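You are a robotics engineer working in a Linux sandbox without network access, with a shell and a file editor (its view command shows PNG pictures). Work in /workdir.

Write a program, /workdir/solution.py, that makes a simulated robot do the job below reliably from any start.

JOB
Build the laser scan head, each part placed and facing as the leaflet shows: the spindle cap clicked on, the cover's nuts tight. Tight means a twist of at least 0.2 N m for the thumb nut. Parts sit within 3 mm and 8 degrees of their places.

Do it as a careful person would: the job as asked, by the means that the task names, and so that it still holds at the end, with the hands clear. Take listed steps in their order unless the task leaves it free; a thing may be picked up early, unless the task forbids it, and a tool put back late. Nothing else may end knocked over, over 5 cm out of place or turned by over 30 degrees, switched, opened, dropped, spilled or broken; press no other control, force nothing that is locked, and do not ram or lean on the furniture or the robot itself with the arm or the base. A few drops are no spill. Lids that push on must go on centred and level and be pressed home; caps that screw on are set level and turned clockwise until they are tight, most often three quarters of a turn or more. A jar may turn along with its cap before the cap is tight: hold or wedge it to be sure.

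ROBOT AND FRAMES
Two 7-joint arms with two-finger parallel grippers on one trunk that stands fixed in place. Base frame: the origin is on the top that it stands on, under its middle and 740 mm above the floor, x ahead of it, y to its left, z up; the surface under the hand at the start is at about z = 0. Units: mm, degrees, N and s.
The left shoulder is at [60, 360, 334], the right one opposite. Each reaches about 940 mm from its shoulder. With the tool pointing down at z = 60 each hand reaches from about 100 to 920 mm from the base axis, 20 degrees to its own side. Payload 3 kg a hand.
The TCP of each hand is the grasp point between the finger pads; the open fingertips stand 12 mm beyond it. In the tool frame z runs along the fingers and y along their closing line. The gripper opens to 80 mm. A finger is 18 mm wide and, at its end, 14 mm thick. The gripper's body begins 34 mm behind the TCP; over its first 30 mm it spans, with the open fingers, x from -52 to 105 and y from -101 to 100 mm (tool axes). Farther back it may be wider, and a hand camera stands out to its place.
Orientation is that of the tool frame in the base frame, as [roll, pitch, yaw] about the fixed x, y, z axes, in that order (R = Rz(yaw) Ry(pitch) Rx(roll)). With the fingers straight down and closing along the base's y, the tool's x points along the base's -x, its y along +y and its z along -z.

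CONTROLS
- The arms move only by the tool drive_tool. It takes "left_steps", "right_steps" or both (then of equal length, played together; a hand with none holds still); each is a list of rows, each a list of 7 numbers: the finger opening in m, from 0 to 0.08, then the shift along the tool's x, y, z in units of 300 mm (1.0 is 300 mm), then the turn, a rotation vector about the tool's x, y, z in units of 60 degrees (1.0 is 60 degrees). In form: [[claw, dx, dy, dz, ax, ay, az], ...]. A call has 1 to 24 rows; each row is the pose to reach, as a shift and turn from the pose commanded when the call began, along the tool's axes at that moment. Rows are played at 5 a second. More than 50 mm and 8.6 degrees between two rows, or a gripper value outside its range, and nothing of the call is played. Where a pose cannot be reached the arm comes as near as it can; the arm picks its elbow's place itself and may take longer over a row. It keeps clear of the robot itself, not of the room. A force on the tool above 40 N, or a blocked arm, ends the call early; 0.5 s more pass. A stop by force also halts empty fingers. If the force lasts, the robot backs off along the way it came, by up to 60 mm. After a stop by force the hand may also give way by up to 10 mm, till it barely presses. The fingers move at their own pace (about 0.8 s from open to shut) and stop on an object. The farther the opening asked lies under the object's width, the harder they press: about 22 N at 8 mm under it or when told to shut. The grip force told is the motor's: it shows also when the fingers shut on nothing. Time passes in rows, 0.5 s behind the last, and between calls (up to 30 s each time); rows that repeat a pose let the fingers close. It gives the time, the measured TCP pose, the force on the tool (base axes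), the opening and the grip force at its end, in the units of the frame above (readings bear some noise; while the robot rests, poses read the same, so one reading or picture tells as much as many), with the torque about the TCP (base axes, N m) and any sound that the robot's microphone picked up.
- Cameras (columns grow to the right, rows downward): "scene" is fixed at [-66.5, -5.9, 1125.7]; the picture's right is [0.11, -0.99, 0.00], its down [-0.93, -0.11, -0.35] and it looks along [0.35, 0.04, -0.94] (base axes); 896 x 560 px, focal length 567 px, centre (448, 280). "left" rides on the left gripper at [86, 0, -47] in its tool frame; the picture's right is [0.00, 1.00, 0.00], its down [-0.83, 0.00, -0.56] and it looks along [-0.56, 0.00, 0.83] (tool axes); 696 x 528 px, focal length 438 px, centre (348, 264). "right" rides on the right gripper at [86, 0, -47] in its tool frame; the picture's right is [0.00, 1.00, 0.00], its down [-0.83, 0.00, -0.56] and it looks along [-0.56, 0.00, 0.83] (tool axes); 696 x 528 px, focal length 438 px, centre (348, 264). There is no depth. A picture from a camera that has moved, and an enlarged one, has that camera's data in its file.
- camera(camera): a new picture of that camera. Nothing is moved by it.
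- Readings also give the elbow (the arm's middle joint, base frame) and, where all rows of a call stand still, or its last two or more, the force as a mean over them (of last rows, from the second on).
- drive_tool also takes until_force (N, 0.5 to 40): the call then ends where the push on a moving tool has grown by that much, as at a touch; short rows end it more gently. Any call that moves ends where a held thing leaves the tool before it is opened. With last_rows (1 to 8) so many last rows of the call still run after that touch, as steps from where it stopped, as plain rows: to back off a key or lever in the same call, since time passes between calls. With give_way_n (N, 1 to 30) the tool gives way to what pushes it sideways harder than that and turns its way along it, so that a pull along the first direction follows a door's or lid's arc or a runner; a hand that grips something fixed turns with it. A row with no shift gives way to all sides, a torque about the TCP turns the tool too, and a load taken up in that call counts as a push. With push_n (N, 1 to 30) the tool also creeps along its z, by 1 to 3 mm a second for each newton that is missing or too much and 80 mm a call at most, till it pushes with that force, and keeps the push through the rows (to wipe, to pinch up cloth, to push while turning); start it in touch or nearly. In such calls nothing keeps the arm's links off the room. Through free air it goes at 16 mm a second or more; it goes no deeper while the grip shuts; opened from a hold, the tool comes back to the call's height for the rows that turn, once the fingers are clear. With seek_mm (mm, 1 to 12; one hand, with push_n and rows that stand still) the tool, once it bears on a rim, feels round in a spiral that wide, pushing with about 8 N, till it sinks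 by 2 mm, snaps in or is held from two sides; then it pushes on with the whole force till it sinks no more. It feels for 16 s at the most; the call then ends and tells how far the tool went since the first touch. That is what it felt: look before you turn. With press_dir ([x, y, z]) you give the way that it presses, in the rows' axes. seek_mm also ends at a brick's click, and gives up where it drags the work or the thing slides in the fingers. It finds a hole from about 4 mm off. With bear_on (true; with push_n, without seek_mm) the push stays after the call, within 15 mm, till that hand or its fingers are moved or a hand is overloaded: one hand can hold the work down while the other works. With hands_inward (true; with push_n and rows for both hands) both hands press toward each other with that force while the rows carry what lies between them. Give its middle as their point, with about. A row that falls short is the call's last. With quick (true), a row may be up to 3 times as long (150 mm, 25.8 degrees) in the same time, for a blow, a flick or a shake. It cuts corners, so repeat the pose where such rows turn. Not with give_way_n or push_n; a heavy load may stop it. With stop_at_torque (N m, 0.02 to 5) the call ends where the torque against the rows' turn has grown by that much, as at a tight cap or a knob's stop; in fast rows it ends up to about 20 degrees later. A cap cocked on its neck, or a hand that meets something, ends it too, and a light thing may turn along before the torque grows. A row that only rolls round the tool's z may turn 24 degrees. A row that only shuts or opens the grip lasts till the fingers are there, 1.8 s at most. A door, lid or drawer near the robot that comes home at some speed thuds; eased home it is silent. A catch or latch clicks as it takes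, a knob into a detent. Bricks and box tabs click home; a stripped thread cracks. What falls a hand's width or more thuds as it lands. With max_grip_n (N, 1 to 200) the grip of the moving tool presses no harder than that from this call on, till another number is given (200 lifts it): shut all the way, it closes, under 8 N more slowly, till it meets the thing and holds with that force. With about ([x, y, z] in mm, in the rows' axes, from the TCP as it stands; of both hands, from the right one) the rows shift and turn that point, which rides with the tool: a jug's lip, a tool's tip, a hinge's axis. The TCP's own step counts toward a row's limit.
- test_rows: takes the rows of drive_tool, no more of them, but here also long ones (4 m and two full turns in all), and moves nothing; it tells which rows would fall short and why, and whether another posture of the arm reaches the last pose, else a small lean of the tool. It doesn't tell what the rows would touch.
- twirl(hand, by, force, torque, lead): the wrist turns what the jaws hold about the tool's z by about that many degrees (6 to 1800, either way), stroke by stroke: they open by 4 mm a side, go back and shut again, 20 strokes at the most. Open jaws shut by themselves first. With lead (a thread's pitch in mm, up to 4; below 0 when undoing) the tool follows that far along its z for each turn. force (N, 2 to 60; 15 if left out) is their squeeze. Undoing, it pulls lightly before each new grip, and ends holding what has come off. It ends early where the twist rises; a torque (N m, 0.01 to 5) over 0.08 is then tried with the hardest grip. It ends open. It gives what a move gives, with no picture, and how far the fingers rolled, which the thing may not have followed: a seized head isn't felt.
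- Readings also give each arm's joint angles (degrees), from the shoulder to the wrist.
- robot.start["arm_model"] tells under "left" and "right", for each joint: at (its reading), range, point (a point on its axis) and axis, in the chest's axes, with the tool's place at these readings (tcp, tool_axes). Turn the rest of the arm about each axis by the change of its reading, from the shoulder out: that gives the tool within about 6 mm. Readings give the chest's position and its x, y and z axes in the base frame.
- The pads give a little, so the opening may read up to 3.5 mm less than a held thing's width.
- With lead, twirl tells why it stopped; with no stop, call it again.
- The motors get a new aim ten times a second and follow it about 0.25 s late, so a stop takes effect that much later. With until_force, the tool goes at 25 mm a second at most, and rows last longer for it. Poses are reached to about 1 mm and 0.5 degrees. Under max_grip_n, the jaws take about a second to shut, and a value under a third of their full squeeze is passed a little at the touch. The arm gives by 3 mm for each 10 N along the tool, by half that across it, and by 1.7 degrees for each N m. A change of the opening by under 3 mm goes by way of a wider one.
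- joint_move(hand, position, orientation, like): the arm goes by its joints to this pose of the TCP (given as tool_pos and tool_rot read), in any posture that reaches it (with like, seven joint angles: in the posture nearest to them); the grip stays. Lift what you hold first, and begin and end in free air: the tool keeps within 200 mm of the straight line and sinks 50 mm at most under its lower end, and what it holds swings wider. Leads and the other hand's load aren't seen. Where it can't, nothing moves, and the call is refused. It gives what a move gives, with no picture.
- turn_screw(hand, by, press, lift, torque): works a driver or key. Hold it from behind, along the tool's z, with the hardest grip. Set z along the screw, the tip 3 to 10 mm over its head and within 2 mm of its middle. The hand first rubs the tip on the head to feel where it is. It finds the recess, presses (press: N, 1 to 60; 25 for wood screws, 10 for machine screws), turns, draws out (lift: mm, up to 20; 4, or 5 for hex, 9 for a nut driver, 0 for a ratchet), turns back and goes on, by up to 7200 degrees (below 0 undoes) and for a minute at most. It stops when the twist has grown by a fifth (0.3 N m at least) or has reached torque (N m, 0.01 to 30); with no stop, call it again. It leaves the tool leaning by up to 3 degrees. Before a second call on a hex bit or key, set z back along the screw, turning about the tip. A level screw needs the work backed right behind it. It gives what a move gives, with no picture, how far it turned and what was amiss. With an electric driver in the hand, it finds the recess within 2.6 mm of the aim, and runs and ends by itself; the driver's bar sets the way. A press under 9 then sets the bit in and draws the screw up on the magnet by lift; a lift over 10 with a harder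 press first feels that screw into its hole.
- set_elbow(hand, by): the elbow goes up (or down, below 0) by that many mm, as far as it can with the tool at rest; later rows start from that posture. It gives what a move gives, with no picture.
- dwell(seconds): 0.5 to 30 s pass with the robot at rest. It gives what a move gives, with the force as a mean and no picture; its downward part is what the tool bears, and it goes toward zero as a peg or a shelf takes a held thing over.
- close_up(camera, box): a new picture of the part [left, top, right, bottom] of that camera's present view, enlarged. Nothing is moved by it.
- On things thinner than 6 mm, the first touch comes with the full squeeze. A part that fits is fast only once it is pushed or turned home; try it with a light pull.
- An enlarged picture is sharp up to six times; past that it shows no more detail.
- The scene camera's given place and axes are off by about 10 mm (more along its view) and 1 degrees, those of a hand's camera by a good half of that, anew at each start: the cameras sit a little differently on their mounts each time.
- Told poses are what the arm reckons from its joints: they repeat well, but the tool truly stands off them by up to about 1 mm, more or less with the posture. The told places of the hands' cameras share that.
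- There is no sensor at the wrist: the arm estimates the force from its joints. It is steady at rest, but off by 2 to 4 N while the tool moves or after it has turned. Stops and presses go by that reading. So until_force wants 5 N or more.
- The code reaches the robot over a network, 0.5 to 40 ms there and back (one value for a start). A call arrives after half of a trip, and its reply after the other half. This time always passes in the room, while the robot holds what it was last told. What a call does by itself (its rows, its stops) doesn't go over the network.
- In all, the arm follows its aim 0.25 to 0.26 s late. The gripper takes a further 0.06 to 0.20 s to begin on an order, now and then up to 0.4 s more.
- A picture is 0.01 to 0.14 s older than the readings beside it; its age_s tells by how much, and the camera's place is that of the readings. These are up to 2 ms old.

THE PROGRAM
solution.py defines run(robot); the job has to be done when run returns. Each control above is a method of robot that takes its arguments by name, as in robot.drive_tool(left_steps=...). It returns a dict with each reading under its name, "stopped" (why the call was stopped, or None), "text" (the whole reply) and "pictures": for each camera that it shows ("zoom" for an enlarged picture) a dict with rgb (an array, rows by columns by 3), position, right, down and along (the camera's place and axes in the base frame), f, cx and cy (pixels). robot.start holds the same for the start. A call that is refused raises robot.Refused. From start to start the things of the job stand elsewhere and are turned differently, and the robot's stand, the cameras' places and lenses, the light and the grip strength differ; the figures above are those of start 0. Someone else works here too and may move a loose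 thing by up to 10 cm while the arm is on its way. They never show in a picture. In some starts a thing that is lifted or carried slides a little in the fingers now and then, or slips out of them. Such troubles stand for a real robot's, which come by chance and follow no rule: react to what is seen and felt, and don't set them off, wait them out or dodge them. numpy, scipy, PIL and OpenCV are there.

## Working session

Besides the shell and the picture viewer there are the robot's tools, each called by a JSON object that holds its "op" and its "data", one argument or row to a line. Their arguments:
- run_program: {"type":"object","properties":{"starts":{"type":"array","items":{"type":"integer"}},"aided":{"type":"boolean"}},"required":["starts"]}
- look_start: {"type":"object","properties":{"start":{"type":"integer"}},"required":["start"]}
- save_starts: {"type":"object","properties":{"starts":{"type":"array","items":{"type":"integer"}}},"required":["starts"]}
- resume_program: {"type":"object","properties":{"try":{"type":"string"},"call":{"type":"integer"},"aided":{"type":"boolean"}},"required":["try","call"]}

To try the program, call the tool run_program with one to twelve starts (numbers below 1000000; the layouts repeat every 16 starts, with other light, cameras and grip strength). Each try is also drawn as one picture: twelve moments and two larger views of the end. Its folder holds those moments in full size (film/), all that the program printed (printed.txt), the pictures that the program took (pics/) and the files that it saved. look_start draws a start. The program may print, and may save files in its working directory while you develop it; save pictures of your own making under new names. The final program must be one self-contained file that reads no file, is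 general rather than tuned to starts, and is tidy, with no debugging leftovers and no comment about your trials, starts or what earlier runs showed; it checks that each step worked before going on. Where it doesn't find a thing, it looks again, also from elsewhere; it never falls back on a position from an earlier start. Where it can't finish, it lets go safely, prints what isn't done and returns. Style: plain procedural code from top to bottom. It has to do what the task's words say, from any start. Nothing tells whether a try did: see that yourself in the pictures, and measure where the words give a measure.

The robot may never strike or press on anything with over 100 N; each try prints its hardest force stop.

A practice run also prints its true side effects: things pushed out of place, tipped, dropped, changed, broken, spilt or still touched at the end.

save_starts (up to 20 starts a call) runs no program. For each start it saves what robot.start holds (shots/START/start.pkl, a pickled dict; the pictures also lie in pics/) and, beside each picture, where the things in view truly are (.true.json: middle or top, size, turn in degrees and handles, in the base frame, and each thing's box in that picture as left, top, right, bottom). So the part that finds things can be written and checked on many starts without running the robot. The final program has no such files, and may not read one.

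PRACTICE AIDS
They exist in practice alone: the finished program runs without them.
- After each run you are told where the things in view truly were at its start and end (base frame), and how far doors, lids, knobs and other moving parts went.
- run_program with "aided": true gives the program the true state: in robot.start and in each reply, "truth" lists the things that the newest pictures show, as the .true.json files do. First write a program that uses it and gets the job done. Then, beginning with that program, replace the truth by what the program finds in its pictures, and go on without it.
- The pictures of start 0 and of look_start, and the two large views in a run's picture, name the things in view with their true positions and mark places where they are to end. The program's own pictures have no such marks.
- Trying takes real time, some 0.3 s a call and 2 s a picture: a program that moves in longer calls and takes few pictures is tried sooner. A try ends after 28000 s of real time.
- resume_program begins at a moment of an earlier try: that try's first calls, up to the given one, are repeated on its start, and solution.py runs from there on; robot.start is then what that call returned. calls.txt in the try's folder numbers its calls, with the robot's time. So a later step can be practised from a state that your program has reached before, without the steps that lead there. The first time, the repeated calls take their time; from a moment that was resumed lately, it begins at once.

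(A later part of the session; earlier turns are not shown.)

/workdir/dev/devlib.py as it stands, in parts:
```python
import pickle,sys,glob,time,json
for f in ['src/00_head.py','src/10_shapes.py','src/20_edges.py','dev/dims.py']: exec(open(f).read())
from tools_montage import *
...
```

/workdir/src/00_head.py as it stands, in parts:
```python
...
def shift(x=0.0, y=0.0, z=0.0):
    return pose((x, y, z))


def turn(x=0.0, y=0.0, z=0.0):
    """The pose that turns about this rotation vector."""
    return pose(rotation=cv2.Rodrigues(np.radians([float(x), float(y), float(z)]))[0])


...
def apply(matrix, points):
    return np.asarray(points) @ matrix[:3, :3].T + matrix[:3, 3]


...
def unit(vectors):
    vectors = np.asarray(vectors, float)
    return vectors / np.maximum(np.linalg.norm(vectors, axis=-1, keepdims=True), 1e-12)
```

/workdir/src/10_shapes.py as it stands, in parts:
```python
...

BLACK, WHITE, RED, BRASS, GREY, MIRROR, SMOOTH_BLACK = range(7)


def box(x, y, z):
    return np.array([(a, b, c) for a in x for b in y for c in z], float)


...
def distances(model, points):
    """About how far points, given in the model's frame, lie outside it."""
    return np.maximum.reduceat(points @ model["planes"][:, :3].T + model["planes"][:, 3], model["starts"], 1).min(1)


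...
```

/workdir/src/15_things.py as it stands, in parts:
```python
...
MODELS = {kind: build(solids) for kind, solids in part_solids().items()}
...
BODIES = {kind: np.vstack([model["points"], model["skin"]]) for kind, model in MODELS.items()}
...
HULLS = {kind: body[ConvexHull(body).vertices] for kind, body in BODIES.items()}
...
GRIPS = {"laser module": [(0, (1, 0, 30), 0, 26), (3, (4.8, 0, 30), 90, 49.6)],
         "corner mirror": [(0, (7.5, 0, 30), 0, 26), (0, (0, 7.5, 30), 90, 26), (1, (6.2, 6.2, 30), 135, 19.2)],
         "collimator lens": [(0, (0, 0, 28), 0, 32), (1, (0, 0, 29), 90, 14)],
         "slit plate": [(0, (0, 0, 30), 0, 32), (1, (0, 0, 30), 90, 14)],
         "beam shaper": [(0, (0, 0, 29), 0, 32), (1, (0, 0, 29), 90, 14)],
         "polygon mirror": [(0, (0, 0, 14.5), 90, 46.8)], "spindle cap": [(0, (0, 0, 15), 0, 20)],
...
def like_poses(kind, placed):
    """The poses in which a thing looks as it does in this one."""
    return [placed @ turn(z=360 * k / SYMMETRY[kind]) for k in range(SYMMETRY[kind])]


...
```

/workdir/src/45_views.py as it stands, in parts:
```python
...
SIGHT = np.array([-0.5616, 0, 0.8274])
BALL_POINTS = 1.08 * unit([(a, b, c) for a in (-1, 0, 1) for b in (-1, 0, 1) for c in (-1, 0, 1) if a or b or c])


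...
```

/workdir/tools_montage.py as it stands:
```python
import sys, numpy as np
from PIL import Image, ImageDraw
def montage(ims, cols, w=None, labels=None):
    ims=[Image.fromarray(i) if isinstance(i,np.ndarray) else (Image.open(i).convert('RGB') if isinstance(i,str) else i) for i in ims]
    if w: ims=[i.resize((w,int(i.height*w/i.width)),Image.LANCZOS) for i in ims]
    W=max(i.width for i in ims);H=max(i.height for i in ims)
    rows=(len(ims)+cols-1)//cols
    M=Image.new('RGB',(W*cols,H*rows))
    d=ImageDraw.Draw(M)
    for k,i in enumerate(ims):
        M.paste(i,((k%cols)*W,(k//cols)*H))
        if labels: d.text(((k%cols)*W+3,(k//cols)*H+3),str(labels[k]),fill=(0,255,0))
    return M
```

```bash
cd /workdir && cat src/70_handling.py; cat dev/notes.py dev/wrap.py dev/x1.py
```

```text
# ---------------------------------------------------------------- picking parts up

CLOSING_IN = (3, 2, 1.5, 1, 0.7, 0.5)


def find_again(cell, view, name, expected):
    """Looks for a standing part round the pose where it was last seen. Returns its pose or None."""
    kind = kind_of(name)
    (score, placed), = search([view], [(MODELS[kind], standing(kind, 200 / MODELS[kind]["radius"]))], (*expected[:2, 3], 15), 20, 1.2)
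    if placed is None:
        return None
    placed, quality = fit(MODELS[kind], [view], placed, (4, 4, 0.5, 0.05, 0.05, 8), CLOSING_IN, screens(cell, name))
    note("find again", name, round(score), round(quality, 2), against(cell, name, placed))  # DEV
    if kind in ("spindle cap", "thumb nut"):
        placed = pose(placed[:3, 3], expected[:3, :3])
    return nearest_like(kind, level(placed, placed[2, 3]), expected) if score > 0 and quality > 0.45 else None


def come_down(cell, plan):
    """Brings the open fingers to their place at a part, which is looked for anew on the way. Tells whether they are there."""
    name, hand, grip, things = plan["name"], plan["hand"], plan["grip"], cell["things"]
    planned = things[name] @ grip
    hovering = shift(*plan["back"]) @ planned
    park(cell, other(hand))
    set_fingers(cell, hand, plan["width"] + OPEN_BY)
    if not (travel(cell, hand, plan["posture"], hovering) and can_glide(cell, hand, planned)):
        note("REFUSED pick", cell["readings"]["stopped"])  # DEV
        cell["refused"].append((hand, planned))
        return False
    for share in (0.55, 0):
        things[name] = find_again(cell, take_view(cell, hand), name, things[name])
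        if things[name] is None or max(gap(things[name] @ grip, planned)) > 8:
            break
        if glide(cell, hand, shift(*share * plan["back"]) @ things[name] @ grip, 15, until_force=12)["stopped"]:
            note("STOPPED at grip", np.array(gap(tool_pose(cell, hand), things[name] @ grip)))  # DEV
            cell["refused"].append((hand, planned))
            break
    else:
        return True
    if things[name] is None:
        del things[name]
    glide(cell, hand, hovering)
    return False


def holds(cell, hand):
    """Tells whether the fingers still have their part; if not, it counts as lost."""
    if cell["held"][hand] and abs(grip_width(cell, hand) - cell["widths"][hand]) > 3.5:
        note("LOST", cell["held"][hand][0], grip_width(cell, hand), cell["readings"]["stopped"], cell["readings"].get("heard"))  # DEV
        checkpoint(cell)  # DEV
        cell["held"][hand] = None
    return cell["held"][hand] is not None


def pick(cell, plan):
    """Takes a part off the bench as planned. Tells whether the hand has it."""
    name, hand = plan["name"], plan["hand"]
    if not come_down(cell, plan):
        return False
    set_fingers(cell, hand, 0)
    tool = tool_pose(cell, hand)
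    hold = inverse(tool) @ cell["things"].pop(name)
    off = hold @ plan["grip"]
    cell["held"][hand] = (name, nudge((0, -off[1, 3], 0, *-turn_vector(off) * (1, 0, 1))) @ hold)
    cell["widths"][hand] = plan["width"] - 0.7
    note("shut", grip_width(cell, hand), "of", plan["width"], cell["readings"][hand + "_gripper_force"])  # DEV
    if not holds(cell, hand):
        set_fingers(cell, hand, plan["width"] + OPEN_BY)
    for target in shifted(tool, plan["way"]):
        glide(cell, hand, target)
    note("lifted", grip_width(cell, hand), cell["readings"][hand + "_wrist_force"], cell["readings"]["stopped"])  # DEV
    return holds(cell, hand)


def push(cell, plan):
    """Pushes the cover along the bench as planned."""
    if come_down(cell, plan):
        hand = plan["hand"]
        glide(cell, hand, shift(*plan["way"][0]) @ tool_pose(cell, hand), 5, until_force=15)
        glide(cell, hand, shift(*-4 * unit(plan["way"][0])) @ tool_pose(cell, hand))
        glide(cell, hand, shift(*UP) @ tool_pose(cell, hand))
        cell["things"][plan["name"]] = plan["goal"]


# ---------------------------------------------------------------- watching a held part

def measure_chassis(cell, view, spread):
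    """The chassis' pose in a close view, or None."""
    known = cell["things"]["chassis"]
    placed, quality = fit(MODELS["chassis"], [view], level(known, known[2, 3]), spread, CLOSING_IN, screens(cell, "chassis"))
    note("chassis", round(quality, 2), (inverse(known) @ placed)[:3, 3], turn_vector(inverse(known) @ placed))  # DEV
    return placed if quality > 0.5 else None


def follow_chassis(cell, view):
    placed = measure_chassis(cell, view, (2, 2, 0.7, 0.1, 0.1, 0.7))
    if placed is not None:
        set_chassis(cell, placed)
    return placed is not None


def measure_hold(cell, hand, view):
    """Measures how the part sits in the fingers. Returns how well that pose matches the view (0 to 1)."""
    name, hold = cell["held"][hand]
    model, tool, hiding = MODELS[kind_of(name)], tool_pose(cell, hand), screens(cell, name)
    if view["hand"] == hand:
        placed, quality = fit(model, [view], tool @ hold, (0.4, 0.7, 0.4, 0.4, 0.4, 0.8), (1.5, 1, 0.7, 0.5), hiding, tool)
    else:
        placed, quality = fit(model, [view], tool @ hold, (2, 1.5, 2, 0.4, 1, 0.5), CLOSING_IN, hiding, tool)
    change = inverse(tool) @ placed @ inverse(hold)  # DEV
    note("hold", round(quality, 2), change[:3, 3], turn_vector(change), against(cell, name, placed))  # DEV
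    cell["held"][hand] = (name, inverse(tool) @ placed)
    return quality


def bring_watcher(cell, hand, points):
    """Takes a free hand to where its camera sees these points past the other arm."""
    scene, options = surroundings(cell, ["chassis", *cell["built"]]), []
    for side in range(0, 360, 20):
        for lean in (-15, 5):
            tool = looking_at(points.mean(0), side, 340, lean)
            rays = np.linspace(points, apply(tool, LENS), 30).reshape(1, -1, 3)
            sight = min(body_distance(cell, hand, PARKED, rays, np.full(rays.shape[1], -1))[0], scene.query(rays)[0].min())
            if sight > 5:
                cost, posture = free_posture(cell, hand, tool)
                options += [(cost + 3 * abs(tool[:3, 0] @ unit(points[1] - points[0])), posture, tool)] if np.isfinite(cost) else []
    return any(travel(cell, hand, posture, tool) for _, posture, tool in sorted(options, key=lambda option: option[0])[:5])


def take_bearings(cell, hand, watcher):
    """Measures the held part and the chassis in one view. Tells whether both were found."""
    if watcher == hand:
        view = take_view(cell, hand)
        return follow_chassis(cell, view) and measure_hold(cell, hand, view) > 0.25
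    view = take_sharp_view(cell, watcher)
    seen = measure_chassis(cell, view, (2, 2, 2, 0.3, 0.3, 0.5))
    if seen is not None:
        view["camera"] = cell["things"]["chassis"] @ inverse(seen) @ view["camera"]
    return seen is not None and measure_hold(cell, hand, view) > 0.25


# ---------------------------------------------------------------- setting parts down

def carry(cell, hand, goals):
    """Carries the held part to above the easiest of these poses. Returns that pose or None."""
    name, hold = cell["held"][hand]
    scene, opening = surroundings(cell), grip_width(cell, hand) + LOOSEN_BY
    stances = [(*stance(cell, hand, scene, way_down(name, goal @ inverse(hold)), opening), goal) for goal in goals]
    for cost, posture, goal in sorted(stances, key=lambda r: r[0])[:3]:
        if np.isfinite(cost):
            arrived = travel(cell, hand, posture, shift(*UP) @ goal @ inverse(hold))
            if not holds(cell, hand):
                return None
            if arrived and can_glide(cell, hand, goal @ inverse(hold)):
                return goal
            note("REFUSED carry", cell["readings"]["stopped"])  # DEV
            cell["refused"].append((hand, goal @ inverse(hold)))
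    return None


def let_go(cell, hand, placed):
    name, _ = cell["held"][hand]
    set_fingers(cell, hand, max(cell["opening"][hand], cell["widths"][hand] + LOOSEN_BY + 1))
    cell["held"][hand], cell["things"][name] = None, placed
    glide(cell, hand, shift(*UP) @ tool_pose(cell, hand))


def stand_aside(cell, hand, goals):
    """Stands the held part on the bench."""
    goal = carry(cell, hand, goals)
    if goal is None:
        return False
    measure_hold(cell, hand, take_view(cell, hand))
    tool = goal @ inverse(cell["held"][hand][1])
    glide(cell, hand, shift(z=12) @ tool)
    reply = glide(cell, hand, shift(z=-1) @ tool, 3, until_force=8)
    note("stood", reply["stopped"] is not None, tool_pose(cell, hand)[:3, 3] - tool[:3, 3], reply[hand + "_wrist_force"])  # DEV
    let_go(cell, hand, goal)
    return True


def press_home(cell, hand, tool, kind):
    """Lowers the held part into its place; tool is where the tool then stands. Tells whether it got there."""
    force, beyond = (24, 9) if kind == "spindle cap" else (10, 1.5)
    height = np.inf
    for _ in range(4):
        reply = glide(cell, hand, shift(z=-beyond) @ tool, 2, until_force=force)
        before, height = height, tool_pose(cell, hand)[2, 3] - tool[2, 3]
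        note("down", reply["stopped"] is not None, tool_pose(cell, hand)[:3, 3] - tool[:3, 3], reply[hand + "_wrist_force"], reply.get("heard"))  # DEV
        if "snap" in str(reply.get("heard")) if kind == "spindle cap" else height < 1.6:
            return True
        if height > before - 0.3:
            break
    return False


def roll_room(cell, hand, tool):
    """How far the hand can roll about its axis from this pose: degrees back and forth."""
    scene, ends = surroundings(cell, ["chassis", *cell["built"]]), []
    low, high = cell["arms"][hand]["range"][6] + (10, -10) - joints_now(cell, hand)[6]
    for step in (-5, 5):
        angle = 0
        while low < angle + step < high and abs(angle) < 140 and hand_clearance(cell, scene, tool @ turn(z=angle + step), 40) > 5:
            angle += step
        ends.append(angle)
    return max(ends[0], min(ends[1], 70) - 140), min(ends[1], max(ends[0], -70) + 140)


def screw_down(cell, hand, tool):
    """Sets the held nut on its stud and turns it tight, stroke by stroke; tool is where the tool stands when it is down."""
    back, forth = roll_room(cell, hand, tool)
    glide(cell, hand, shift(z=2) @ tool, 1.5, until_force=6)
    note("on stud", back, forth, tool_pose(cell, hand)[:3, 3] - tool[:3, 3])  # DEV
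    stroke, rolled, tight = max(forth, 10), 0, 0
    while rolled < 2600 and tight < 2:
        reply = call(cell, "twirl", hand=hand, by=stroke, force=30, torque=0.4, lead=1)
        cell["opening"][hand] = grip_width(cell, hand)
        rolled += max(reply.get("fingers rolled", 0), 15)
        tight += bool(tight or reply["stopped"] and rolled > 1800)
        if reply["stopped"] or tight: note("twirl", rolled, reply["stopped"], tool_pose(cell, hand)[:3, 3] - tool[:3, 3], reply.get("heard"))  # DEV
        if tight < 2:
            glide(cell, hand, tool @ turn(z=back))
        stroke = max(min(forth - back, 35 if tight else 140), 10)
    return True


def seat(cell, hand):
    """Carries the held part to its place on the chassis and sets it in."""
    name, things = cell["held"][hand][0], cell["things"]
    kind = kind_of(name)
    goal = carry(cell, hand, like_poses(kind, things["chassis"] @ HOMES[name]))
    if goal is None:
        return False
    home = inverse(things["chassis"]) @ goal

    def tool_at(height):
        return shift(z=height) @ things["chassis"] @ home @ inverse(cell["held"][hand][1])

    entry = {"polygon mirror": SPINDLE_TOP, "spindle cap": SPINDLE_TOP, "clear cover": STUD_TOP, "thumb nut": STUD_TOP}.get(kind, RIM_TOP) - home[2, 3]
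    watcher = hand
    if kind == "clear cover":
        glide(cell, hand, tool_at(45))
        watcher = other(hand)
        if not bring_watcher(cell, watcher, apply(goal, [(x, 0, 25) for x in (-STUD_X, STUD_X)])):
            return False
    for _ in range(3):
        for height in (entry + 8, entry + 3):
            if not (holds(cell, hand) and take_bearings(cell, hand, watcher)):
                return False
            glide(cell, hand, tool_at(height))
            note("above", tool_pose(cell, hand)[:3, 3] - tool_at(height)[:3, 3], np.array(gap(tool_pose(cell, hand), tool_at(height))), cell["readings"][hand + "_wrist_force"])  # DEV
        if screw_down(cell, hand, tool_at(0)) if kind == "thumb nut" else press_home(cell, hand, tool_at(0), kind):
            break
        glide(cell, hand, tool_at(entry + 25))
    else:
        return False
    let_go(cell, hand, things["chassis"] @ home)
    cell["built"].append(name)
    view = take_view(cell, hand)
    follow_chassis(cell, view)
    placed, quality = fit(MODELS[kind], [view], things[name], (1.5, 1.5, 2, 2, 2, 3), CLOSING_IN, screens(cell, name))
    note("seated", round(quality, 2), (inverse(things[name]) @ placed)[:3, 3], turn_vector(inverse(things[name]) @ placed), against(cell, name))  # DEV
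    return True


def install(cell, name):
    for _ in range(6):
        checkpoint(cell)  # DEV
        if name not in cell["things"]:
            take_stock(cell)
            continue
        plan = next_move(cell, name)
        note("PLAN", name, plan and (plan["name"], plan["hand"], plan["deed"], float(round(plan["cost"], 1)), plan["width"], round(tilt_of(plan["grip"])), plan["posture"].round().tolist()))  # DEV
        if plan and plan["deed"] == "push":
            push(cell, plan)
        elif plan and pick(cell, plan):
            if plan["deed"] == "seat":
                return seat(cell, plan["hand"])
            stand_aside(cell, plan["hand"], [plan["goal"]])
    return False

# ---- development helpers (not part of the final program)
np.set_printoptions(precision=2, suppress=True, linewidth=200)
NOTES = open('notes.txt', 'w') if __name__ != '__main__' else __import__('sys').stdout
LOG = []
def now(): return BASE + sum(not isinstance(r, str) for _, _, r in LOG) - 1
def note(*a): print(f'[{now()}]', *a, file=NOTES, flush=True)
def true_pose(name, near):
    kind = kind_of(name)
    for n, a, r in reversed(LOG):
        if isinstance(r, str): continue
        c = [t for t in r.get('truth') or [] if t['name'].replace('scan head ', '') == kind]
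        if c and (kind != 'thumb nut' or min(np.linalg.norm(np.array(t['centre'][:2]) - near[:2, 3]) for t in c) < 25):
            t = min(c, key=lambda t: np.linalg.norm(np.array(t['centre'][:2]) - near[:2, 3]))
            return shift(t['centre'][0], t['centre'][1], t['foot_top_z'][0]) @ turn(z=t['yaw']) @ shift(-{'laser module': 4.8, 'beam sensor': 2.8}.get(kind, 0)), t['tilt']
def against(cell, name, placed=None):
    P = cell['things'][name] if placed is None else placed
    Q = true_pose(name, P)
    if Q is None: return f'at {P[:3, 3]} yaw {yaw_of(P):.1f} tilt {tilt_of(P):.1f}'
    sym = 360 / SYMMETRY.get(kind_of(name), 1)
    return f'off truth {P[:3, 3] - Q[0][:3, 3]} yaw {(yaw_of(P) - yaw_of(Q[0]) + sym / 2) % sym - sym / 2:.1f} tilt {tilt_of(P):.1f}/{Q[1]}'
BASE = 0
def checkpoint(cell):
    import pickle
    keep = {k: v for k, v in cell.items() if k not in ('robot', 'readings')}
    keep['readings'] = {k: v for k, v in cell['readings'].items() if k not in ('pictures', 'truth')}
    pickle.dump(keep, open(f'ck_{now()}.pkl', 'wb'))
def restore(robot, path):
    import pickle
    global BASE
    BASE = int(path.split('ck_')[1][:-4])
    cell = pickle.load(open(path, 'rb')); cell['robot'] = robot
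    return cell

# ---- development wrapper (not part of the final program)
_plain_run = run
def run(robot):
    import pickle, traceback, time
    log = []
    def pack(r):
        r = dict(r)
        r['pictures'] = {k: dict(p, rgb=cv2.imencode('.png', p['rgb'], [cv2.IMWRITE_PNG_COMPRESSION, 1])[1]) for k, p in r.get('pictures', {}).items()}
        return r
    class Proxy:
        Refused = robot.Refused
        start = robot.start
        def __getattr__(self, name):
            def control(**args):
                try:
                    r = getattr(robot, name)(**args)
                except robot.Refused as e:
                    log.append((name, args, str(e))); raise
                log.append((name, args, pack(r)))
                return r
            return control
    log.append(('start', {}, pack(robot.start)))
    globals()['LOG'] = log
    try:
        _plain_run(Proxy())
    except Exception:
        traceback.print_exc(file=__import__('sys').stdout)
    print('cpu', round(time.process_time()), 'calls', len(log))
    pickle.dump(log, open('log.pkl', 'wb'))

def run(robot):
    cell=restore(robot,'/workdir/runs/023_start27/ck_378.pkl'); hand='right'; cell['readings']=robot.start; cell['opening'][hand]=0
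    T=tool_pose(cell,hand); down=(T[:3,:3].T@[0,0,-1]).tolist()
    for k in range(2):
        r=call(cell,'drive_tool',right_steps=[[0,0,0,0,0,0,0]]*2,push_n=10,seek_mm=4,press_dir=down)
        note(tool_pose(cell,hand)[:3,3]-T[:3,3],r['t'],r['stopped'],r[hand+'_wrist_force'],{k:v for k,v in r.items() if not k.startswith(('left','right','chest','pictures','truth','text'))})
        note([t for t in call(cell,'camera',camera='left')['truth'] if 'cover' in t['name']])
```

{"op": "resume_program", "data": {
  "try": "runs/023_start27",
  "call": 398,
  "aided": true
}}

```text
start 27: the program ran to its end; ended at 629 s after 4 calls; force stops 1, the hardest at 40 N; side effects: head cover is still touched; picture: runs/024_start27/film.png
truly, at the start (base frame, mm): scan head chassis middle [382.0, -46.0, 36.0], turned -118.0 degrees; laser module middle [420.0, 206.0, 21.0], turned 160.0 degrees; collimator lens middle [97.0, 72.0, 21.0], turned 36.0 degrees; slit plate middle [307.0, 254.0, 21.0], turned 70.0 degrees; beam shaper middle [175.0, 222.0, 18.0], turned -51.0 degrees; corner mirror middle [310.0, 404.0, 20.0], turned -103.0 degrees; scan lens middle [382.0, 279.0, 18.0], turned 3.0 degrees; sloped mirror middle [243.0, 198.0, 18.0], turned 10.0 degrees; beam sensor middle [323.0, 190.0, 16.0], turned -149.0 degrees; polygon mirror middle [167.0, -30.0, 7.0], turned -134.0 degrees; clear cover middle [230.0, -416.0, 12.0], turned -80.0 degrees; spindle cap middle [240.0, 430.0, 8.0], turned -2.0 degrees; thumb nut middle [585.0, -429.0, 9.0], turned -127.0 degrees; thumb nut middle [549.0, -294.0, 9.0], turned -124.0 degrees; leaflet middle [664.0, -41.0, 133.0], turned -91.0 degrees
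truly, at the end (base frame, mm): scan head chassis middle [380.0, -48.0, 36.0], turned -117.0 degrees; laser module middle [463.0, 3.0, 35.0], turned -118.0 degrees; collimator lens middle [439.0, -42.0, 35.0], turned -117.0 degrees; slit plate middle [422.0, -76.0, 35.0], turned 63.0 degrees; beam shaper middle [405.0, -110.0, 32.0], turned -117.0 degrees; corner mirror middle [383.0, -150.0, 34.0], turned -117.0 degrees; scan lens middle [343.0, -42.0, 32.0], turned 63.0 degrees; sloped mirror middle [368.0, 6.0, 32.0], turned -118.0 degrees; beam sensor middle [377.0, 56.0, 30.0], turned -117.0 degrees; polygon mirror middle [312.0, -102.0, 39.0], turned -117.0 degrees; clear cover middle [380.0, -47.0, 74.0], turned 63.0 degrees; spindle cap middle [311.0, -103.0, 54.0], turned 83.0 degrees; leaflet middle [664.0, -41.0, 133.0], turned -91.0 degrees
cpu 2 calls 5
```

```bash
cd /workdir && cat runs/024_start27/notes.txt; tail -30 runs/023_start27/notes.txt
```

```text
[379] [-1.4  1.5 -6.3] 620.9 stopped in row 2 (right hand): it sank and bears again, or is held from two sides; the commanded pose is now the measured one [-0.6, 0.6, -3.0] {'stopped': 'stopped in row 2 (right hand): it sank and bears again, or is held from two sides; the commanded pose is now the measured one', 't': 620.9, 'the right tool went since the first touch': [-1.3, 1.3, -6.1], 'stops so far': '1, the hardest at 40 N', 'stopped in row 2 (right hand)': 'it sank and bears again, or is held from two sides; the commanded pose is now the measured one'}
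[380] [{'name': 'clear cover', 'centre': [382.0, -46.0, 74.0], 'size': [280.0, 170.0, 24.0], 'yaw': 62.0, 'tilt': 0, 'foot_top_z': [62.0, 86.0]}]
[381] [-3.7  0.2 -6.3] 628.8 stopped in row 2 (right hand): it sank and bears again, or is held from two sides; the commanded pose is now the measured one [-0.2, -0.4, -2.8] {'stopped': 'stopped in row 2 (right hand): it sank and bears again, or is held from two sides; the commanded pose is now the measured one', 't': 628.8, 'the right tool went since the first touch': [-2.4, -1.4, 0.0], 'stops so far': '1, the hardest at 40 N', 'stopped in row 2 (right hand)': 'it sank and bears again, or is held from two sides; the commanded pose is now the measured one'}
[382] [{'name': 'clear cover', 'centre': [380.0, -47.0, 74.0], 'size': [280.0, 170.0, 24.0], 'yaw': 63.0, 'tilt': 0, 'foot_top_z': [62.0, 86.0]}]
[387] find again clear cover 1417 0.59 off truth [ 0.21  0.1  -0.89] yaw -1.0 tilt 0.0/0
[389] shut 16.0 of 16 39.7
[391] lifted 16.0 [-1.0, 0.5, -3.1] None
[400] chassis 0.75 [ 2.26 -0.21  0.12] [ 0.05 -0.12  0.03]
[400] hold 0.94 [-0.79  0.53 -0.46] [ 0.03  0.19 -0.36] off truth [-0.11  1.39  0.16] yaw 0.6 tilt 0.2/0
[401] above [ 0.08 -0.37 -0.07] [0.38 0.24] [2.4, 3.1, -0.7]
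[405] chassis 0.74 [ 2.22 -0.15  0.09] [ 0.05 -0.12  0.03]
[405] hold 0.94 [-0.35  0.38  0.5 ] [-0.05  0.17 -0.14] off truth [-0.51  1.69 -0.32] yaw 0.2 tilt 0.3/0
[406] above [-0.43 -0.24  0.22] [0.54 0.29] [2.1, 4.1, -1.3]
[407] down True [0.17 0.26 5.72] [-1.2, 0.1, -1.9] None
[408] down True [0.27 0.26 5.52] [1.0, -0.5, -1.9] None
[413] chassis 0.74 [ 2.26 -0.21  0.13] [ 0.04 -0.12  0.03]
[413] hold 0.95 [ 0.19 -0.11 -0.  ] [-0.12 -1.31 -0.1 ] off truth [0.59 1.58 3.29] yaw 0.3 tilt 1.1/1
[414] above [ 0.19 -0.54  0.02] [0.57 0.28] [1.3, 0.3, -2.5]
[418] chassis 0.74 [ 2.18 -0.11  0.09] [ 0.07 -0.14  0.03]
[418] hold 0.91 [-0.21  0.26  0.35] [-0.03  0.03 -0.01] off truth [-0.12  1.51  1.77] yaw 0.2 tilt 0.3/1
[419] above [ 0.26 -0.21 -0.39] [0.52 0.18] [2.1, -0.7, -1.5]
[420] down True [0.36 0.39 6.11] [-0.4, -0.5, -2.1] None
[421] down True [-0.44  0.19  4.91] [-0.2, 0.3, -1.6] None
[422] down True [-0.04  0.19  5.11] [-0.7, -2.3, 0.7] None
[427] chassis 0.74 [ 2.25 -0.17  0.1 ] [ 0.04 -0.11  0.03]
[427] hold 0.94 [ 0.23 -0.41 -0.31] [-0.11 -1.59 -0.09] off truth [-0.38  2.08  4.53] yaw 0.3 tilt 1.4/2
[428] above [ 0.11 -0.23  0.8 ] [0.84 0.25] [0.9, -0.7, -2.6]
[432] chassis 0.73 [ 2.2  -0.27  0.08] [ 0.06 -0.12  0.02]
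[432] hold 0.95 [-0.12 -0.03  0.  ] [-0.    0.17 -0.  ] off truth [0.08 1.66 1.01] yaw 0.5 tilt 0.2/1
[433] above [0.09 0.14 0.23] [0.28 0.27] [-0.2, -0.7, -2.4]
[434] down True [0.39 0.14 6.73] [-0.3, 0.4, -1.9] None
[435] down True [0.59 0.44 5.93] [-0.6, -1.5, -1.9] None
[436] down True [ 0.79 -0.06  5.23] [0.5, 1.7, -1.2] None
[437] down True [ 0.39 -0.06  5.23] [-0.3, -1.9, -1.9] None
```

```bash
cd /workdir; cat dev/lib.py dev/calls.py dev/odd.py dev/t_plan.py; python dev/calls.py runs/023_start32 160 170; ls runs/023_start32 | head -30
```

```text
import pickle,sys,glob,time,json,os
sys.path.insert(0,'/workdir')
for f in sorted(glob.glob('/workdir/src/*.py')): exec(compile(open(f).read(),f,'exec'))
exec(open('/workdir/dev/notes.py').read())
from tools_montage import montage
np.set_printoptions(precision=2,suppress=True,linewidth=170)
def load_log(path):
    log=pickle.load(open(path if path.endswith('.pkl') else f'/workdir/runs/{path}/log.pkl','rb'))
    return log
def unpack(r):
    if isinstance(r,str): return r
    r=dict(r); r['pictures']={k:dict(p,rgb=cv2.imdecode(p['rgb'],cv2.IMREAD_UNCHANGED)) for k,p in r['pictures'].items()}
    return r
class Refused(Exception): pass
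class Replay:
    Refused=Refused
    def __init__(s,log): s.log=log; s.k=1; s.start=unpack(log[0][2])
    def __getattr__(s,name):
        def control(**a):
            n,_,r=s.log[s.k]
            if n!=name: raise SystemExit(f'replay diverged at call {s.k}: {name} vs logged {n}')
            s.k+=1
            if isinstance(r,str): raise Refused(r)
            return unpack(r)
        return control
def bare_cell(robot): return set_up(robot)
def log_views(log):
    """all views of a log: (call number, view)"""
    robot=Replay(log); cell=bare_cell(robot); out=[]
    while robot.k<len(log):
        n,a,r=log[robot.k]; k=robot.k
        if n=='close_up' and a['box'][:2]==[0,0] and all(l[0]=='close_up' for l in log[k:k+4]): v=take_sharp_view(cell,a['camera'])
        elif n=='camera' and a['camera']!='scene': v=take_view(cell,a['camera'])
        else:
            robot.k+=1
            if not isinstance(r,str) and 'left_tool_pos' in r: cell['readings']=r
            continue
        v['call']=k; out.append(v)
    return cell,out
OFF={'laser module':4.8,'beam sensor':2.8}
def truth_of(log):
    T={}
    for n,a,r in log:
        if isinstance(r,str): continue
        for t in r.get('truth') or []:
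            kind=t['name'].replace('scan head ','')
            P=shift(t['centre'][0],t['centre'][1],0)@turn(z=t['yaw'])@shift(-OFF.get(kind,0))
            T[(kind,round(t['centre'][0]),round(t['centre'][1])) if kind=='thumb nut' else (kind,)]=(kind,P)
    return list(T.values())
def u8(im): return np.clip(im+.5,0,255).astype(np.uint8)
def overlay(view,items,crop=None,scale=1,colour=(0,255,255),im=None):
    im=u8(view['image']) if im is None else im
    if scale!=1: im=cv2.resize(im,None,fx=scale,fy=scale,interpolation=cv2.INTER_CUBIC)
    allp=[]
    for model,P in items:
        s,px,n=edge_points(view,model,P); px=(px+.5)*scale-.5; allp.append(px)
        for p,k in zip(px,n):
            t=np.array([k[1],-k[0]])*1.2
            cv2.line(im,tuple(((p-t)*16).astype(int)),tuple(((p+t)*16).astype(int)),colour,1,cv2.LINE_AA,4)
    if crop and allp and len(allp[0]):
        a=allp[0]; lo=np.maximum(a.min(0)-crop,0).astype(int); hi=(a.max(0)+crop).astype(int); im=im[lo[1]:hi[1],lo[0]:hi[0]]
    return im
def six(x): return shift(*x[:3])@turn(*x[3:6])
SURVEYS=[0,1,2,3,4,5,7,9,11,12,13,14]
def survey(s):
    log=load_log(f'009_start{s}'); cell,V=log_views(log); T=truth_of(log)
    cell['mounts']=pickle.load(open('/workdir/dev/survey_mounts.pkl','rb'))[s]
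    for v in V: v['camera']=v['told']@cell['mounts'][v['hand']]
    return cell,V,T
def views_of(run,ck,base=None):
    """views of a (resumed) log with the calibration of a checkpoint"""
    log=load_log(run); cell=restore(None,f'/workdir/runs/{ck}.pkl'); robot=Replay(log); cell['robot']=robot; out={}
    cell['readings']=log[0][2]; base=first_call(run) if base is None else base
    while robot.k<len(log):
        n,a,r=log[robot.k]; k=robot.k
        if n=='close_up' and a['box'][:2]==[0,0] and all(l[0]=='close_up' for l in log[k:k+4]): v=take_sharp_view(cell,a['camera'])
        elif n=='camera' and a['camera']!='scene': v=take_view(cell,a['camera'])
        else:
            robot.k+=1
            if not isinstance(r,str) and 'left_tool_pos' in r: cell['readings']=r
            continue
        v['truth']=r.get('truth'); out[k+base]=v
    return cell,out
def first_call(run):
    return int(open(f'/workdir/runs/{run}/calls.txt').read().split('\n')[-2].split()[0])-len(load_log(run))+1
exec(open('/workdir/dev/lib.py').read())
log=load_log(sys.argv[1]); a,b=int(sys.argv[2]),int(sys.argv[3]); n=first_call(sys.argv[1])+sum(isinstance(r,str) for _,_,r in log)-1
for name,args,r in log:
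    n+=not isinstance(r,str)
    if a<=n<=b:
        h=args.get('hand') or ('left' if 'left_steps' in args else 'right')
        s=np.round(args['like']).astype(int).tolist() if 'like' in args else ''
        if isinstance(r,str): print('  refused',name,h,s,np.round(args.get('position',0)),r[:110])
        elif h+'_tool_pos' in r: print(n,name,h,s,r[h+'_tool_pos'],np.round(r[h+'_joint angles']).astype(int).tolist() if s else '',r[h+'_grip_width'],r[h+'_wrist_force'],(r['stopped'] or '')[:100],r.get('heard') or '')
        else: print(n,name,r['text'][:200].replace('\n',' ') if name=='test_rows' else '')
"""prints the unusual lines of runs' notes"""
import sys,re,glob
for f in sorted(glob.glob(f'/workdir/runs/{sys.argv[1]}*/notes.txt')):
    print('==',f.split('/')[-2]); name=''
    for l in open(f):
        l=l.rstrip(); n=[float(x) for x in re.findall(r'-?\d+\.?\d*',l.split('] ',1)[1])]
        w=l.split('] ',1)[1]; odd=False
        if w.startswith('PLAN'): name=w[5:16]; odd='None' in w
        elif w.startswith('hold'): odd=n[0]<.5 or max(map(abs,n[1:4]))>2 or max(map(abs,n[4:7]))>2.5 or max(map(abs,n[7:9]))>1.5
        elif w.startswith('chassis'): odd=n[0]<.6 or max(map(abs,n[1:4]))>2
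        elif w.startswith('find again'): m=n[1:] if 'nut' in w else n; odd=m[1]<.5 or max(map(abs,m[2:4]))>1.5
        elif w.startswith('down'): odd=abs(n[2])>1.2 or 'cap' in name
        elif w.startswith('seated'): odd=n[0]<.55 or max(map(abs,n[1:4]))>1.3
        elif w.startswith('shut'): odd=abs(n[0]-n[1])>1.7
        elif w.startswith('at grip'): odd='None' not in w
        elif w.startswith(('REFUSED','STOPPED','LOST','twirl','on stud')): odd=True
        if odd: print(name,re.sub(r'stopped in row.*?as the tool got','STOP',l)[:170])
exec(open('/workdir/dev/lib.py').read())
def layout(s):
    log=load_log(f'009_start{s}'); robot=Replay(log); cell=set_up(robot); T=truth_of(log); n=0
    for k,P in T:
        if k=='thumb nut': n+=1; k+=f' {n}'
        cell['things'][k]=P
    P=cell['things']['leaflet']
    wall={0:585,5:540,9:535,12:590}.get(s,635)
    cell['walls']=[np.array([0,1,0,wall-8.]),np.array([-1,0,0,P[0,3]+95])]
    cell['readings']=dict(cell['readings'],**{h+'_joint angles':PARKED for h in HANDS})
    return cell
def desc(cell,p):
    return f'{p["name"]} {cell["things"][p["name"]][:2,3].round()} {p["hand"]} c={p["cost"]:.1f} w={p["width"]} lean={180-tilt_of(p["grip"]):.0f} j5={p["posture"][4]:.0f}'+(' SIDE' if len(p['way'])>1 else '')+(f' {p["deed"].upper()} {p["goal"][:2,3].round()}' if p['deed']!='seat' else '')
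def dry(cell,thr=5):
    out=[]
    for name in HOMES:
        for k in range(4):
            p=next_move(cell,name)
            if p is None: out.append(f'{name} NONE {cell["things"][name][:2,3]}'); break
            if p['cost']>thr or p['deed']!='seat' or 'cover' in name: out.append(desc(cell,p))
            if p['deed']=='seat': break
            cell['things'][p['name']]=p['goal']
        cell['built'].append(name); set_chassis(cell,cell['things']['chassis'])
    return out
if __name__=='__main__':
  for s in map(int,sys.argv[1:]):
    cell=layout(s); t0=time.time(); out=dry(cell)
    print(s,f't={time.time()-t0:.0f}','; '.join(out),flush=True)
calls.txt
ck_116.pkl
ck_135.pkl
ck_157.pkl
ck_166.pkl
ck_200.pkl
ck_232.pkl
ck_239.pkl
ck_244.pkl
ck_59.pkl
ck_78.pkl
ck_94.pkl
film
film.png
log.pkl
notes.txt
pics
printed.txt
solution.pyTraceback (most recent call last):
  File "/workdir/dev/calls.py", line 2, in <module>
    log=load_log(sys.argv[1]); a,b=int(sys.argv[2]),int(sys.argv[3]); n=first_call(sys.argv[1])+sum(isinstance(r,str) for _,_,r in log)-1
  File "<string>", line 8, in load_log
FileNotFoundError: [Errno 2] No such file or directory: '/workdir/runs/runs/023_start32/log.pkl'
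```

```bash
cd /workdir && python dev/calls.py 023_start32 158 170; ls runs; time python dev/t_plan.py 0 1 2 3 4 5 7 9 11 12 13 14
```

```text
158 drive_tool right  [203.9, -107.2, 134.7]  42.6 [-0.1, -0.9, -2.2]  
159 joint_move right [54, 50, 22, 80, -2, 56, -102] [261.8, 334.0, 116.5] [54, 50, 22, 79, -3, 57, -102] 42.6 [-10.8, 2.5, 2.3]  
160 test_rows every row is in reach
161 camera 
162 drive_tool right  [249.4, 334.1, 76.9]  42.6 [1.8, 0.1, 0.2]  
163 camera 
164 drive_tool right  [237.9, 336.3, 29.7]  42.6 [-0.5, 0.5, 0.7]  
165 drive_tool right  [238.2, 336.2, 29.6]  31.5 [-0.2, 1.3, -0.9]  
166 drive_tool right  [260.4, 332.9, 116.1]  0.0 [-1.6, -0.1, -3.4]  
167 drive_tool right  [260.5, 333.0, 116.2]  80.0 [-1.8, -0.2, -2.7]  
168 joint_move right [33, 6, 13, 112, -2, 72, -53] [440.0, 29.1, 313.9] [35, 6, 11, 112, -1, 72, -53] 80.0 [0.5, 0.2, -2.7]  
169 joint_move right [13, -37, 3, 143, 0, 89, -5] [348.4, -279.7, 385.3] [12, -37, 3, 143, 0, 88, -5] 80.0 [6.8, 0.6, -3.6]  
170 close_up 
002_start1
003_start2
004_start4
005_start8
006_start7
007_start1
008_start8
009_start0
009_start1
009_start11
009_start12
009_start13
009_start14
009_start2
009_start3
009_start4
009_start5
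009_start7
009_start9
010_start5
011_start5
012_start5
013_start7
014_start7
015_start7
016_start7
017_start7
018_start16
018_start18
018_start19
018_start20
018_start21
019_start7
020_start7
021_start7
022_start7
023_start25
023_start27
023_start29
023_start32
024_start27
0 t=17 corner mirror [177. 185.] right c=1.7 w=26 lean=0 j5=-0 STAND [380. 100.]; slit plate [145. 120.] right c=6.6 w=32 lean=15 j5=25; beam shaper [237. 336.] right c=8.0 w=32 lean=15 j5=-2; clear cover [ 283. -386.] left c=0.5 w=16 lean=0 j5=0
1 t=22 laser module [379. 428.] left c=5.6 w=26 lean=0 j5=-28; corner mirror [478. 217.] left c=1.7 w=26 lean=0 j5=-0 STAND [520. 360.]; slit plate [481. 152.] right c=1.9 w=14 lean=0 j5=-0 STAND [320. 180.]; spindle cap [106.  94.] right c=5.9 w=20 lean=0 j5=-29; beam sensor [137. 254.] right c=9.2 w=22 lean=30 j5=-11 STAND [360. 200.]; sloped mirror [100.  25.] right c=8.5 w=50 lean=30 j5=5 STAND [360. 200.]; clear cover [ 295. -398.] left c=0.5 w=16 lean=0 j5=-0
2 t=19 laser module [339. 443.] left c=6.6 w=26 lean=15 j5=-38; beam shaper [119.  93.] right c=5.0 w=14 lean=15 j5=13 STAND [ 420. -220.]; beam sensor [ 69. 139.] right c=4.2 w=22 lean=0 j5=-41 STAND [ 420. -220.]; clear cover [ 297. -364.] left c=1.5 w=16 lean=0 j5=-0 SIDE; thumb nut 1 [ 591. -367.] right c=5.9 w=25.5 lean=0 j5=0; thumb nut 2 [ 538. -358.] right c=5.9 w=25.5 lean=0 j5=0
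3 t=14 corner mirror [188.  77.] right c=5.5 w=26 lean=0 j5=-25; slit plate [132. 221.] right c=4.7 w=14 lean=15 j5=17 STAND [480. 300.]; beam shaper [150.  -8.] right c=2.4 w=14 lean=0 j5=0 STAND [440. 280.]; spindle cap [129.  85.] right c=6.5 w=20 lean=0 j5=-14; clear cover [ 339. -427.] left c=3.5 w=16 lean=15 j5=4
4 t=14 slit plate [504. 174.] right c=2.0 w=14 lean=0 j5=-0 STAND [440. 160.]; clear cover [ 340. -485.] right c=3.2 w=16 lean=15 j5=-10
5 t=16 corner mirror [175. 508.] left c=8.7 w=26 lean=42 j5=1; sloped mirror [265. 227.] right c=5.1 w=22 lean=0 j5=-0 STAND [440. 140.]; clear cover [ 243. -339.] left c=7.3 w=16 lean=15 j5=9 SIDE
7 t=11 corner mirror [183. 254.] right c=4.3 w=26 lean=15 j5=8 STAND [340. 380.]; clear cover [ 291. -389.] left c=1.7 w=16 lean=0 j5=-0 SIDE
9 t=25 beam shaper [505. 141.] right c=2.4 w=14 lean=0 j5=-0 STAND [400. -60.]; spindle cap [173. 327.] right c=22.3 w=20 lean=52 j5=31; sloped mirror [199. 539.] left c=8.6 w=50 lean=30 j5=-6; scan lens [521. 354.] left c=5.8 w=56 lean=15 j5=-23; clear cover [ 291. -298.] left c=1.6 w=16 lean=0 j5=-0
11 t=63 spindle cap [241. 430.] left c=10.1 w=20 lean=30 j5=0 STAND [500. 260.]; clear cover [ 230. -416.] left c=5.4 w=20 lean=0 j5=0 SIDE PUSH [ 264. -410.]; clear cover [ 264. -410.] left c=0.5 w=16 lean=0 j5=0
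12 t=28 beam shaper [222. 399.] right c=6.4 w=14 lean=15 j5=-38 STAND [480. 320.]; spindle cap [459.  85.] left c=7.4 w=20 lean=15 j5=-6; scan lens [266. 156.] right c=5.3 w=56 lean=15 j5=16; clear cover [ 285. -381.] left c=0.5 w=16 lean=0 j5=-0; thumb nut 1 [ 468. -382.] right c=6.6 w=25.5 lean=0 j5=-0; thumb nut 2 [ 92. -49.] right c=8.7 w=25.5 lean=30 j5=31 STAND [300. 200.]
13 t=66 spindle cap [311. 368.] left c=7.8 w=20 lean=15 j5=-4; beam sensor [245. 224.] right c=7.6 w=22 lean=0 j5=0 STAND [400.   0.]; beam sensor [400.   0.] left c=7.2 w=23.6 lean=15 j5=25; clear cover [ 241. -461.] right c=16.1 w=20 lean=30 j5=65 SIDE PUSH [ 276. -458.]; clear cover [ 276. -458.] left c=6.3 w=16 lean=15 j5=2
14 t=24 spindle cap [119. 189.] right c=6.1 w=20 lean=15 j5=13 STAND [420. 140.]; beam sensor [336. 395.] left c=5.4 w=22 lean=15 j5=23; clear cover [ 291. -424.] left c=3.2 w=16 lean=15 j5=-1
real	5m23.132s
user	7m55.616s
sys	0m0.507s
```

```bash
cd /workdir && cp -r src src_ctx5 && python - <<'EOF'
import re
def sub(path, old, new):
    s=open(path).read(); assert s.count(old)==1,(path,old,s.count(old)); open(path,'w').write(s.replace(old,new))
ball='BALL_POINTS = 1.08 * unit([(a, b, c) for a in (-1, 0, 1) for b in (-1, 0, 1) for c in (-1, 0, 1) if a or b or c])\n'
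sub('src/45_views.py',ball,'')
sub('src/10_shapes.py','BLACK, WHITE, RED, BRASS, GREY, MIRROR, SMOOTH_BLACK = range(7)\n','BLACK, WHITE, RED, BRASS, GREY, MIRROR, SMOOTH_BLACK = range(7)\n'+ball)
open('src/15_things.py','a').write('''

def lying(kind, turned):
    """The pose of a part that is turned so, with its middle above the origin and its lowest point on the bench."""
    return shift(*-apply(turned, MODELS[kind]["middle"])[:2], -apply(turned, HULLS[kind])[:, 2].min()) @ turned


def weight_height(kind, ups):
    """How high a part's weight lies above the bench when these directions of its own point up."""
    return ((BODIES[kind].mean(0) - HULLS[kind]) @ unit(ups).T).max(0)


def rests(kind):
    """The poses in which a part can come to rest, the upright one first."""
    found = [np.eye(4)]
    for up in sorted(-ConvexHull(HULLS[kind]).equations[:, :3], key=lambda up: weight_height(kind, [up])[0]):
        steady = weight_height(kind, up + 0.15 * BALL_POINTS).min() > weight_height(kind, [up])[0] - 0.1
        known = any(like[2, :3] @ up > 0.96 for rest in found for like in like_poses(kind, rest))
        if steady and not known and kind != "clear cover" and (kind != "polygon mirror" or up[2] > -0.9):
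            found.append(lying(kind, turn(x=np.degrees(np.arccos(up[2]))) @ turn(z=np.degrees(np.arctan2(up[0], up[1])))))
    return found


RESTS = {kind: rests(kind) for kind in GRIPS}
''')
EOF
python - <<'EOF'
exec(open('/workdir/dev/lib.py').read())
for k in GRIPS:
    print(k,BODIES[k].mean(0).round(1),[(r[2,:3].round(2).tolist(),round(float(weight_height(k,[r[2,:3]])[0]))) for r in RESTS[k][1:]])
EOF
```

```text
laser module [ 3.4 -0.6 26.3] [([0.0, 1.0, 0.0], 12), ([-0.0, -1.0, 0.0], 14), ([0.0, 0.0, -1.0], 15), ([-0.69, 0.5, -0.53], 23), ([1.0, 0.0, 0.0], 23), ([-0.67, -0.52, -0.52], 23), ([0.89, 0.0, -0.46], 26), ([-1.0, 0.0, 0.0], 26), ([-0.86, 0.0, 0.51], 27)]
corner mirror [ 1.6  1.5 18.9] [([-1.0, 0.0, 0.0], 11), ([-0.0, -1.0, 0.0], 12), ([0.6, 0.6, -0.54], 13), ([0.0, 1.0, 0.0], 14), ([1.0, 0.0, 0.0], 15), ([-0.0, -0.0, -1.0], 21)]
collimator lens [-0.   0.1 22.2] [([1.0, 0.0, 0.0], 7), ([0.0, -1.0, 0.0], 16), ([0.0, -0.38, -0.92], 18)]
slit plate [-0.1  0.  22.1] [([1.0, 0.0, 0.0], 7), ([0.0, -1.0, 0.0], 16), ([0.0, -0.0, -1.0], 20)]
beam shaper [-0.1  0.  20.3] [([1.0, 0.0, 0.0], 7), ([0.0, 0.0, -1.0], 16), ([0.0, -1.0, 0.0], 16)]
polygon mirror [0.  0.2 7. ] [([-0.5, -0.87, 0.0], 23)]
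spindle cap [ 0.  -0.   6.2] [([0.0, 0.0, -1.0], 8), ([-0.99, 0.13, 0.0], 10)]
beam sensor [ 2.9  0.  18.5] [([0.0, -1.0, 0.0], 11), ([0.0, 1.0, 0.0], 11), ([-0.95, 0.0, 0.31], 11), ([-1.0, 0.0, 0.0], 12), ([1.0, 0.0, 0.0], 12), ([-0.67, -0.74, 0.0], 12), ([-0.67, 0.74, 0.0], 12), ([0.0, 0.0, -1.0], 14)]
sloped mirror [-1.2 -0.2 18.3] [([-0.71, 0.0, -0.71], 6), ([1.0, 0.0, 0.0], 10), ([0.0, 1.0, 0.0], 25), ([-0.0, -1.0, 0.0], 25)]
scan lens [ 0.1 -0.2 17.5] [([-1.0, 0.0, 0.0], 8), ([0.0, -0.0, -1.0], 18), ([0.0, 1.0, 0.0], 28)]
clear cover [-0.  -0.   5.8] []
thumb nut [ 0.1 -0.   9.1] [([0.0, 0.0, -1.0], 9), ([-0.81, 0.22, 0.54], 13), ([-0.99, 0.13, 0.0], 13)]
```

```bash
cd /workdir && python - <<'EOF'
def sub(path, old, new):
    s=open(path).read(); assert s.count(old)==1,(path,old,s.count(old)); open(path,'w').write(s.replace(old,new))
sub('src/15_things.py','''def weight_height(kind, ups):
    """How high a part's weight lies above the bench when these directions of its own point up."""
    return ((BODIES[kind].mean(0) - HULLS[kind]) @ unit(ups).T).max(0)
''','''def centre_of_mass(model):
    grid = box(*np.linspace(model["corners"].min(0), model["corners"].max(0), 20).T)
    return grid[distances(model, grid) < 0.01].mean(0)


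def weight_height(kind, ups):
    """How high a part's weight lies above the bench when these directions of its own point up."""
    return ((WEIGHTS[kind] - HULLS[kind]) @ unit(ups).T).max(0)
''')
sub('src/15_things.py','up + 0.15 * BALL_POINTS).min() > weight_height(kind, [up])[0] - 0.1','up + 0.22 * BALL_POINTS).min() > weight_height(kind, [up])[0] - 0.01')
sub('src/15_things.py','RESTS = {kind','WEIGHTS = {kind: centre_of_mass(MODELS[kind]) for kind in GRIPS}\nRESTS = {kind')
EOF
python - <<'EOF'
exec(open('/workdir/dev/lib.py').read())
for k in GRIPS:
    print(k,WEIGHTS[k].round(1),[(r[2,:3].round(2).tolist(),round(float(weight_height(k,[r[2,:3]])[0]))) for r in RESTS[k][1:]])
EOF
```

```text
laser module [ 0.8  0.5 20. ] [([-0.0, -1.0, 0.0], 12), ([0.0, 1.0, 0.0], 14), ([1.0, 0.0, 0.0], 21), ([0.0, 0.0, -1.0], 21), ([-0.86, 0.0, 0.51], 26)]
corner mirror [ 2.4  2.4 17.4] [([-1.0, 0.0, 0.0], 11), ([-0.0, -1.0, 0.0], 11), ([0.6, 0.6, -0.54], 15), ([0.0, 1.0, 0.0], 15), ([1.0, 0.0, 0.0], 15), ([-0.0, -0.0, -1.0], 23)]
collimator lens [-0.   0.  18.7] [([1.0, 0.0, 0.0], 7), ([0.0, -1.0, 0.0], 16)]
slit plate [-0.  -0.  21.5] [([1.0, 0.0, 0.0], 7), ([0.0, 1.0, 0.0], 16), ([0.0, -0.0, -1.0], 20)]
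beam shaper [ 0.  -0.  18.6] [([1.0, 0.0, 0.02], 7), ([0.0, 1.0, 0.0], 16), ([0.0, 0.0, -1.0], 17)]
polygon mirror [0. 0. 7.] [([-1.0, 0.0, 0.0], 23)]
spindle cap [-0.  -0.   7.2] [([0.0, 0.0, -1.0], 7), ([-0.92, -0.38, 0.0], 10)]
beam sensor [ 0.3  0.  16.8] [([1.0, 0.0, 0.0], 9), ([0.0, 1.0, 0.0], 11), ([0.0, -1.0, 0.0], 11), ([-0.95, 0.0, 0.31], 13), ([0.0, 0.0, -1.0], 15)]
sloped mirror [-1.8  0.  13.9] [([1.0, 0.0, 0.0], 9), ([-0.71, 0.0, -0.71], 10), ([-0.0, -1.0, 0.0], 25), ([0.0, 1.0, 0.0], 25)]
scan lens [ 0.  -0.  16.6] [([1.0, 0.0, 0.0], 8), ([0.0, -0.0, -1.0], 18), ([-0.0, -1.0, 0.0], 28)]
clear cover [-0.   0.  14.3] []
thumb nut [-0.  0. 10.] [([0.0, 0.0, -1.0], 8), ([-0.38, -0.92, 0.0], 13), ([0.81, 0.22, 0.54], 13)]
```

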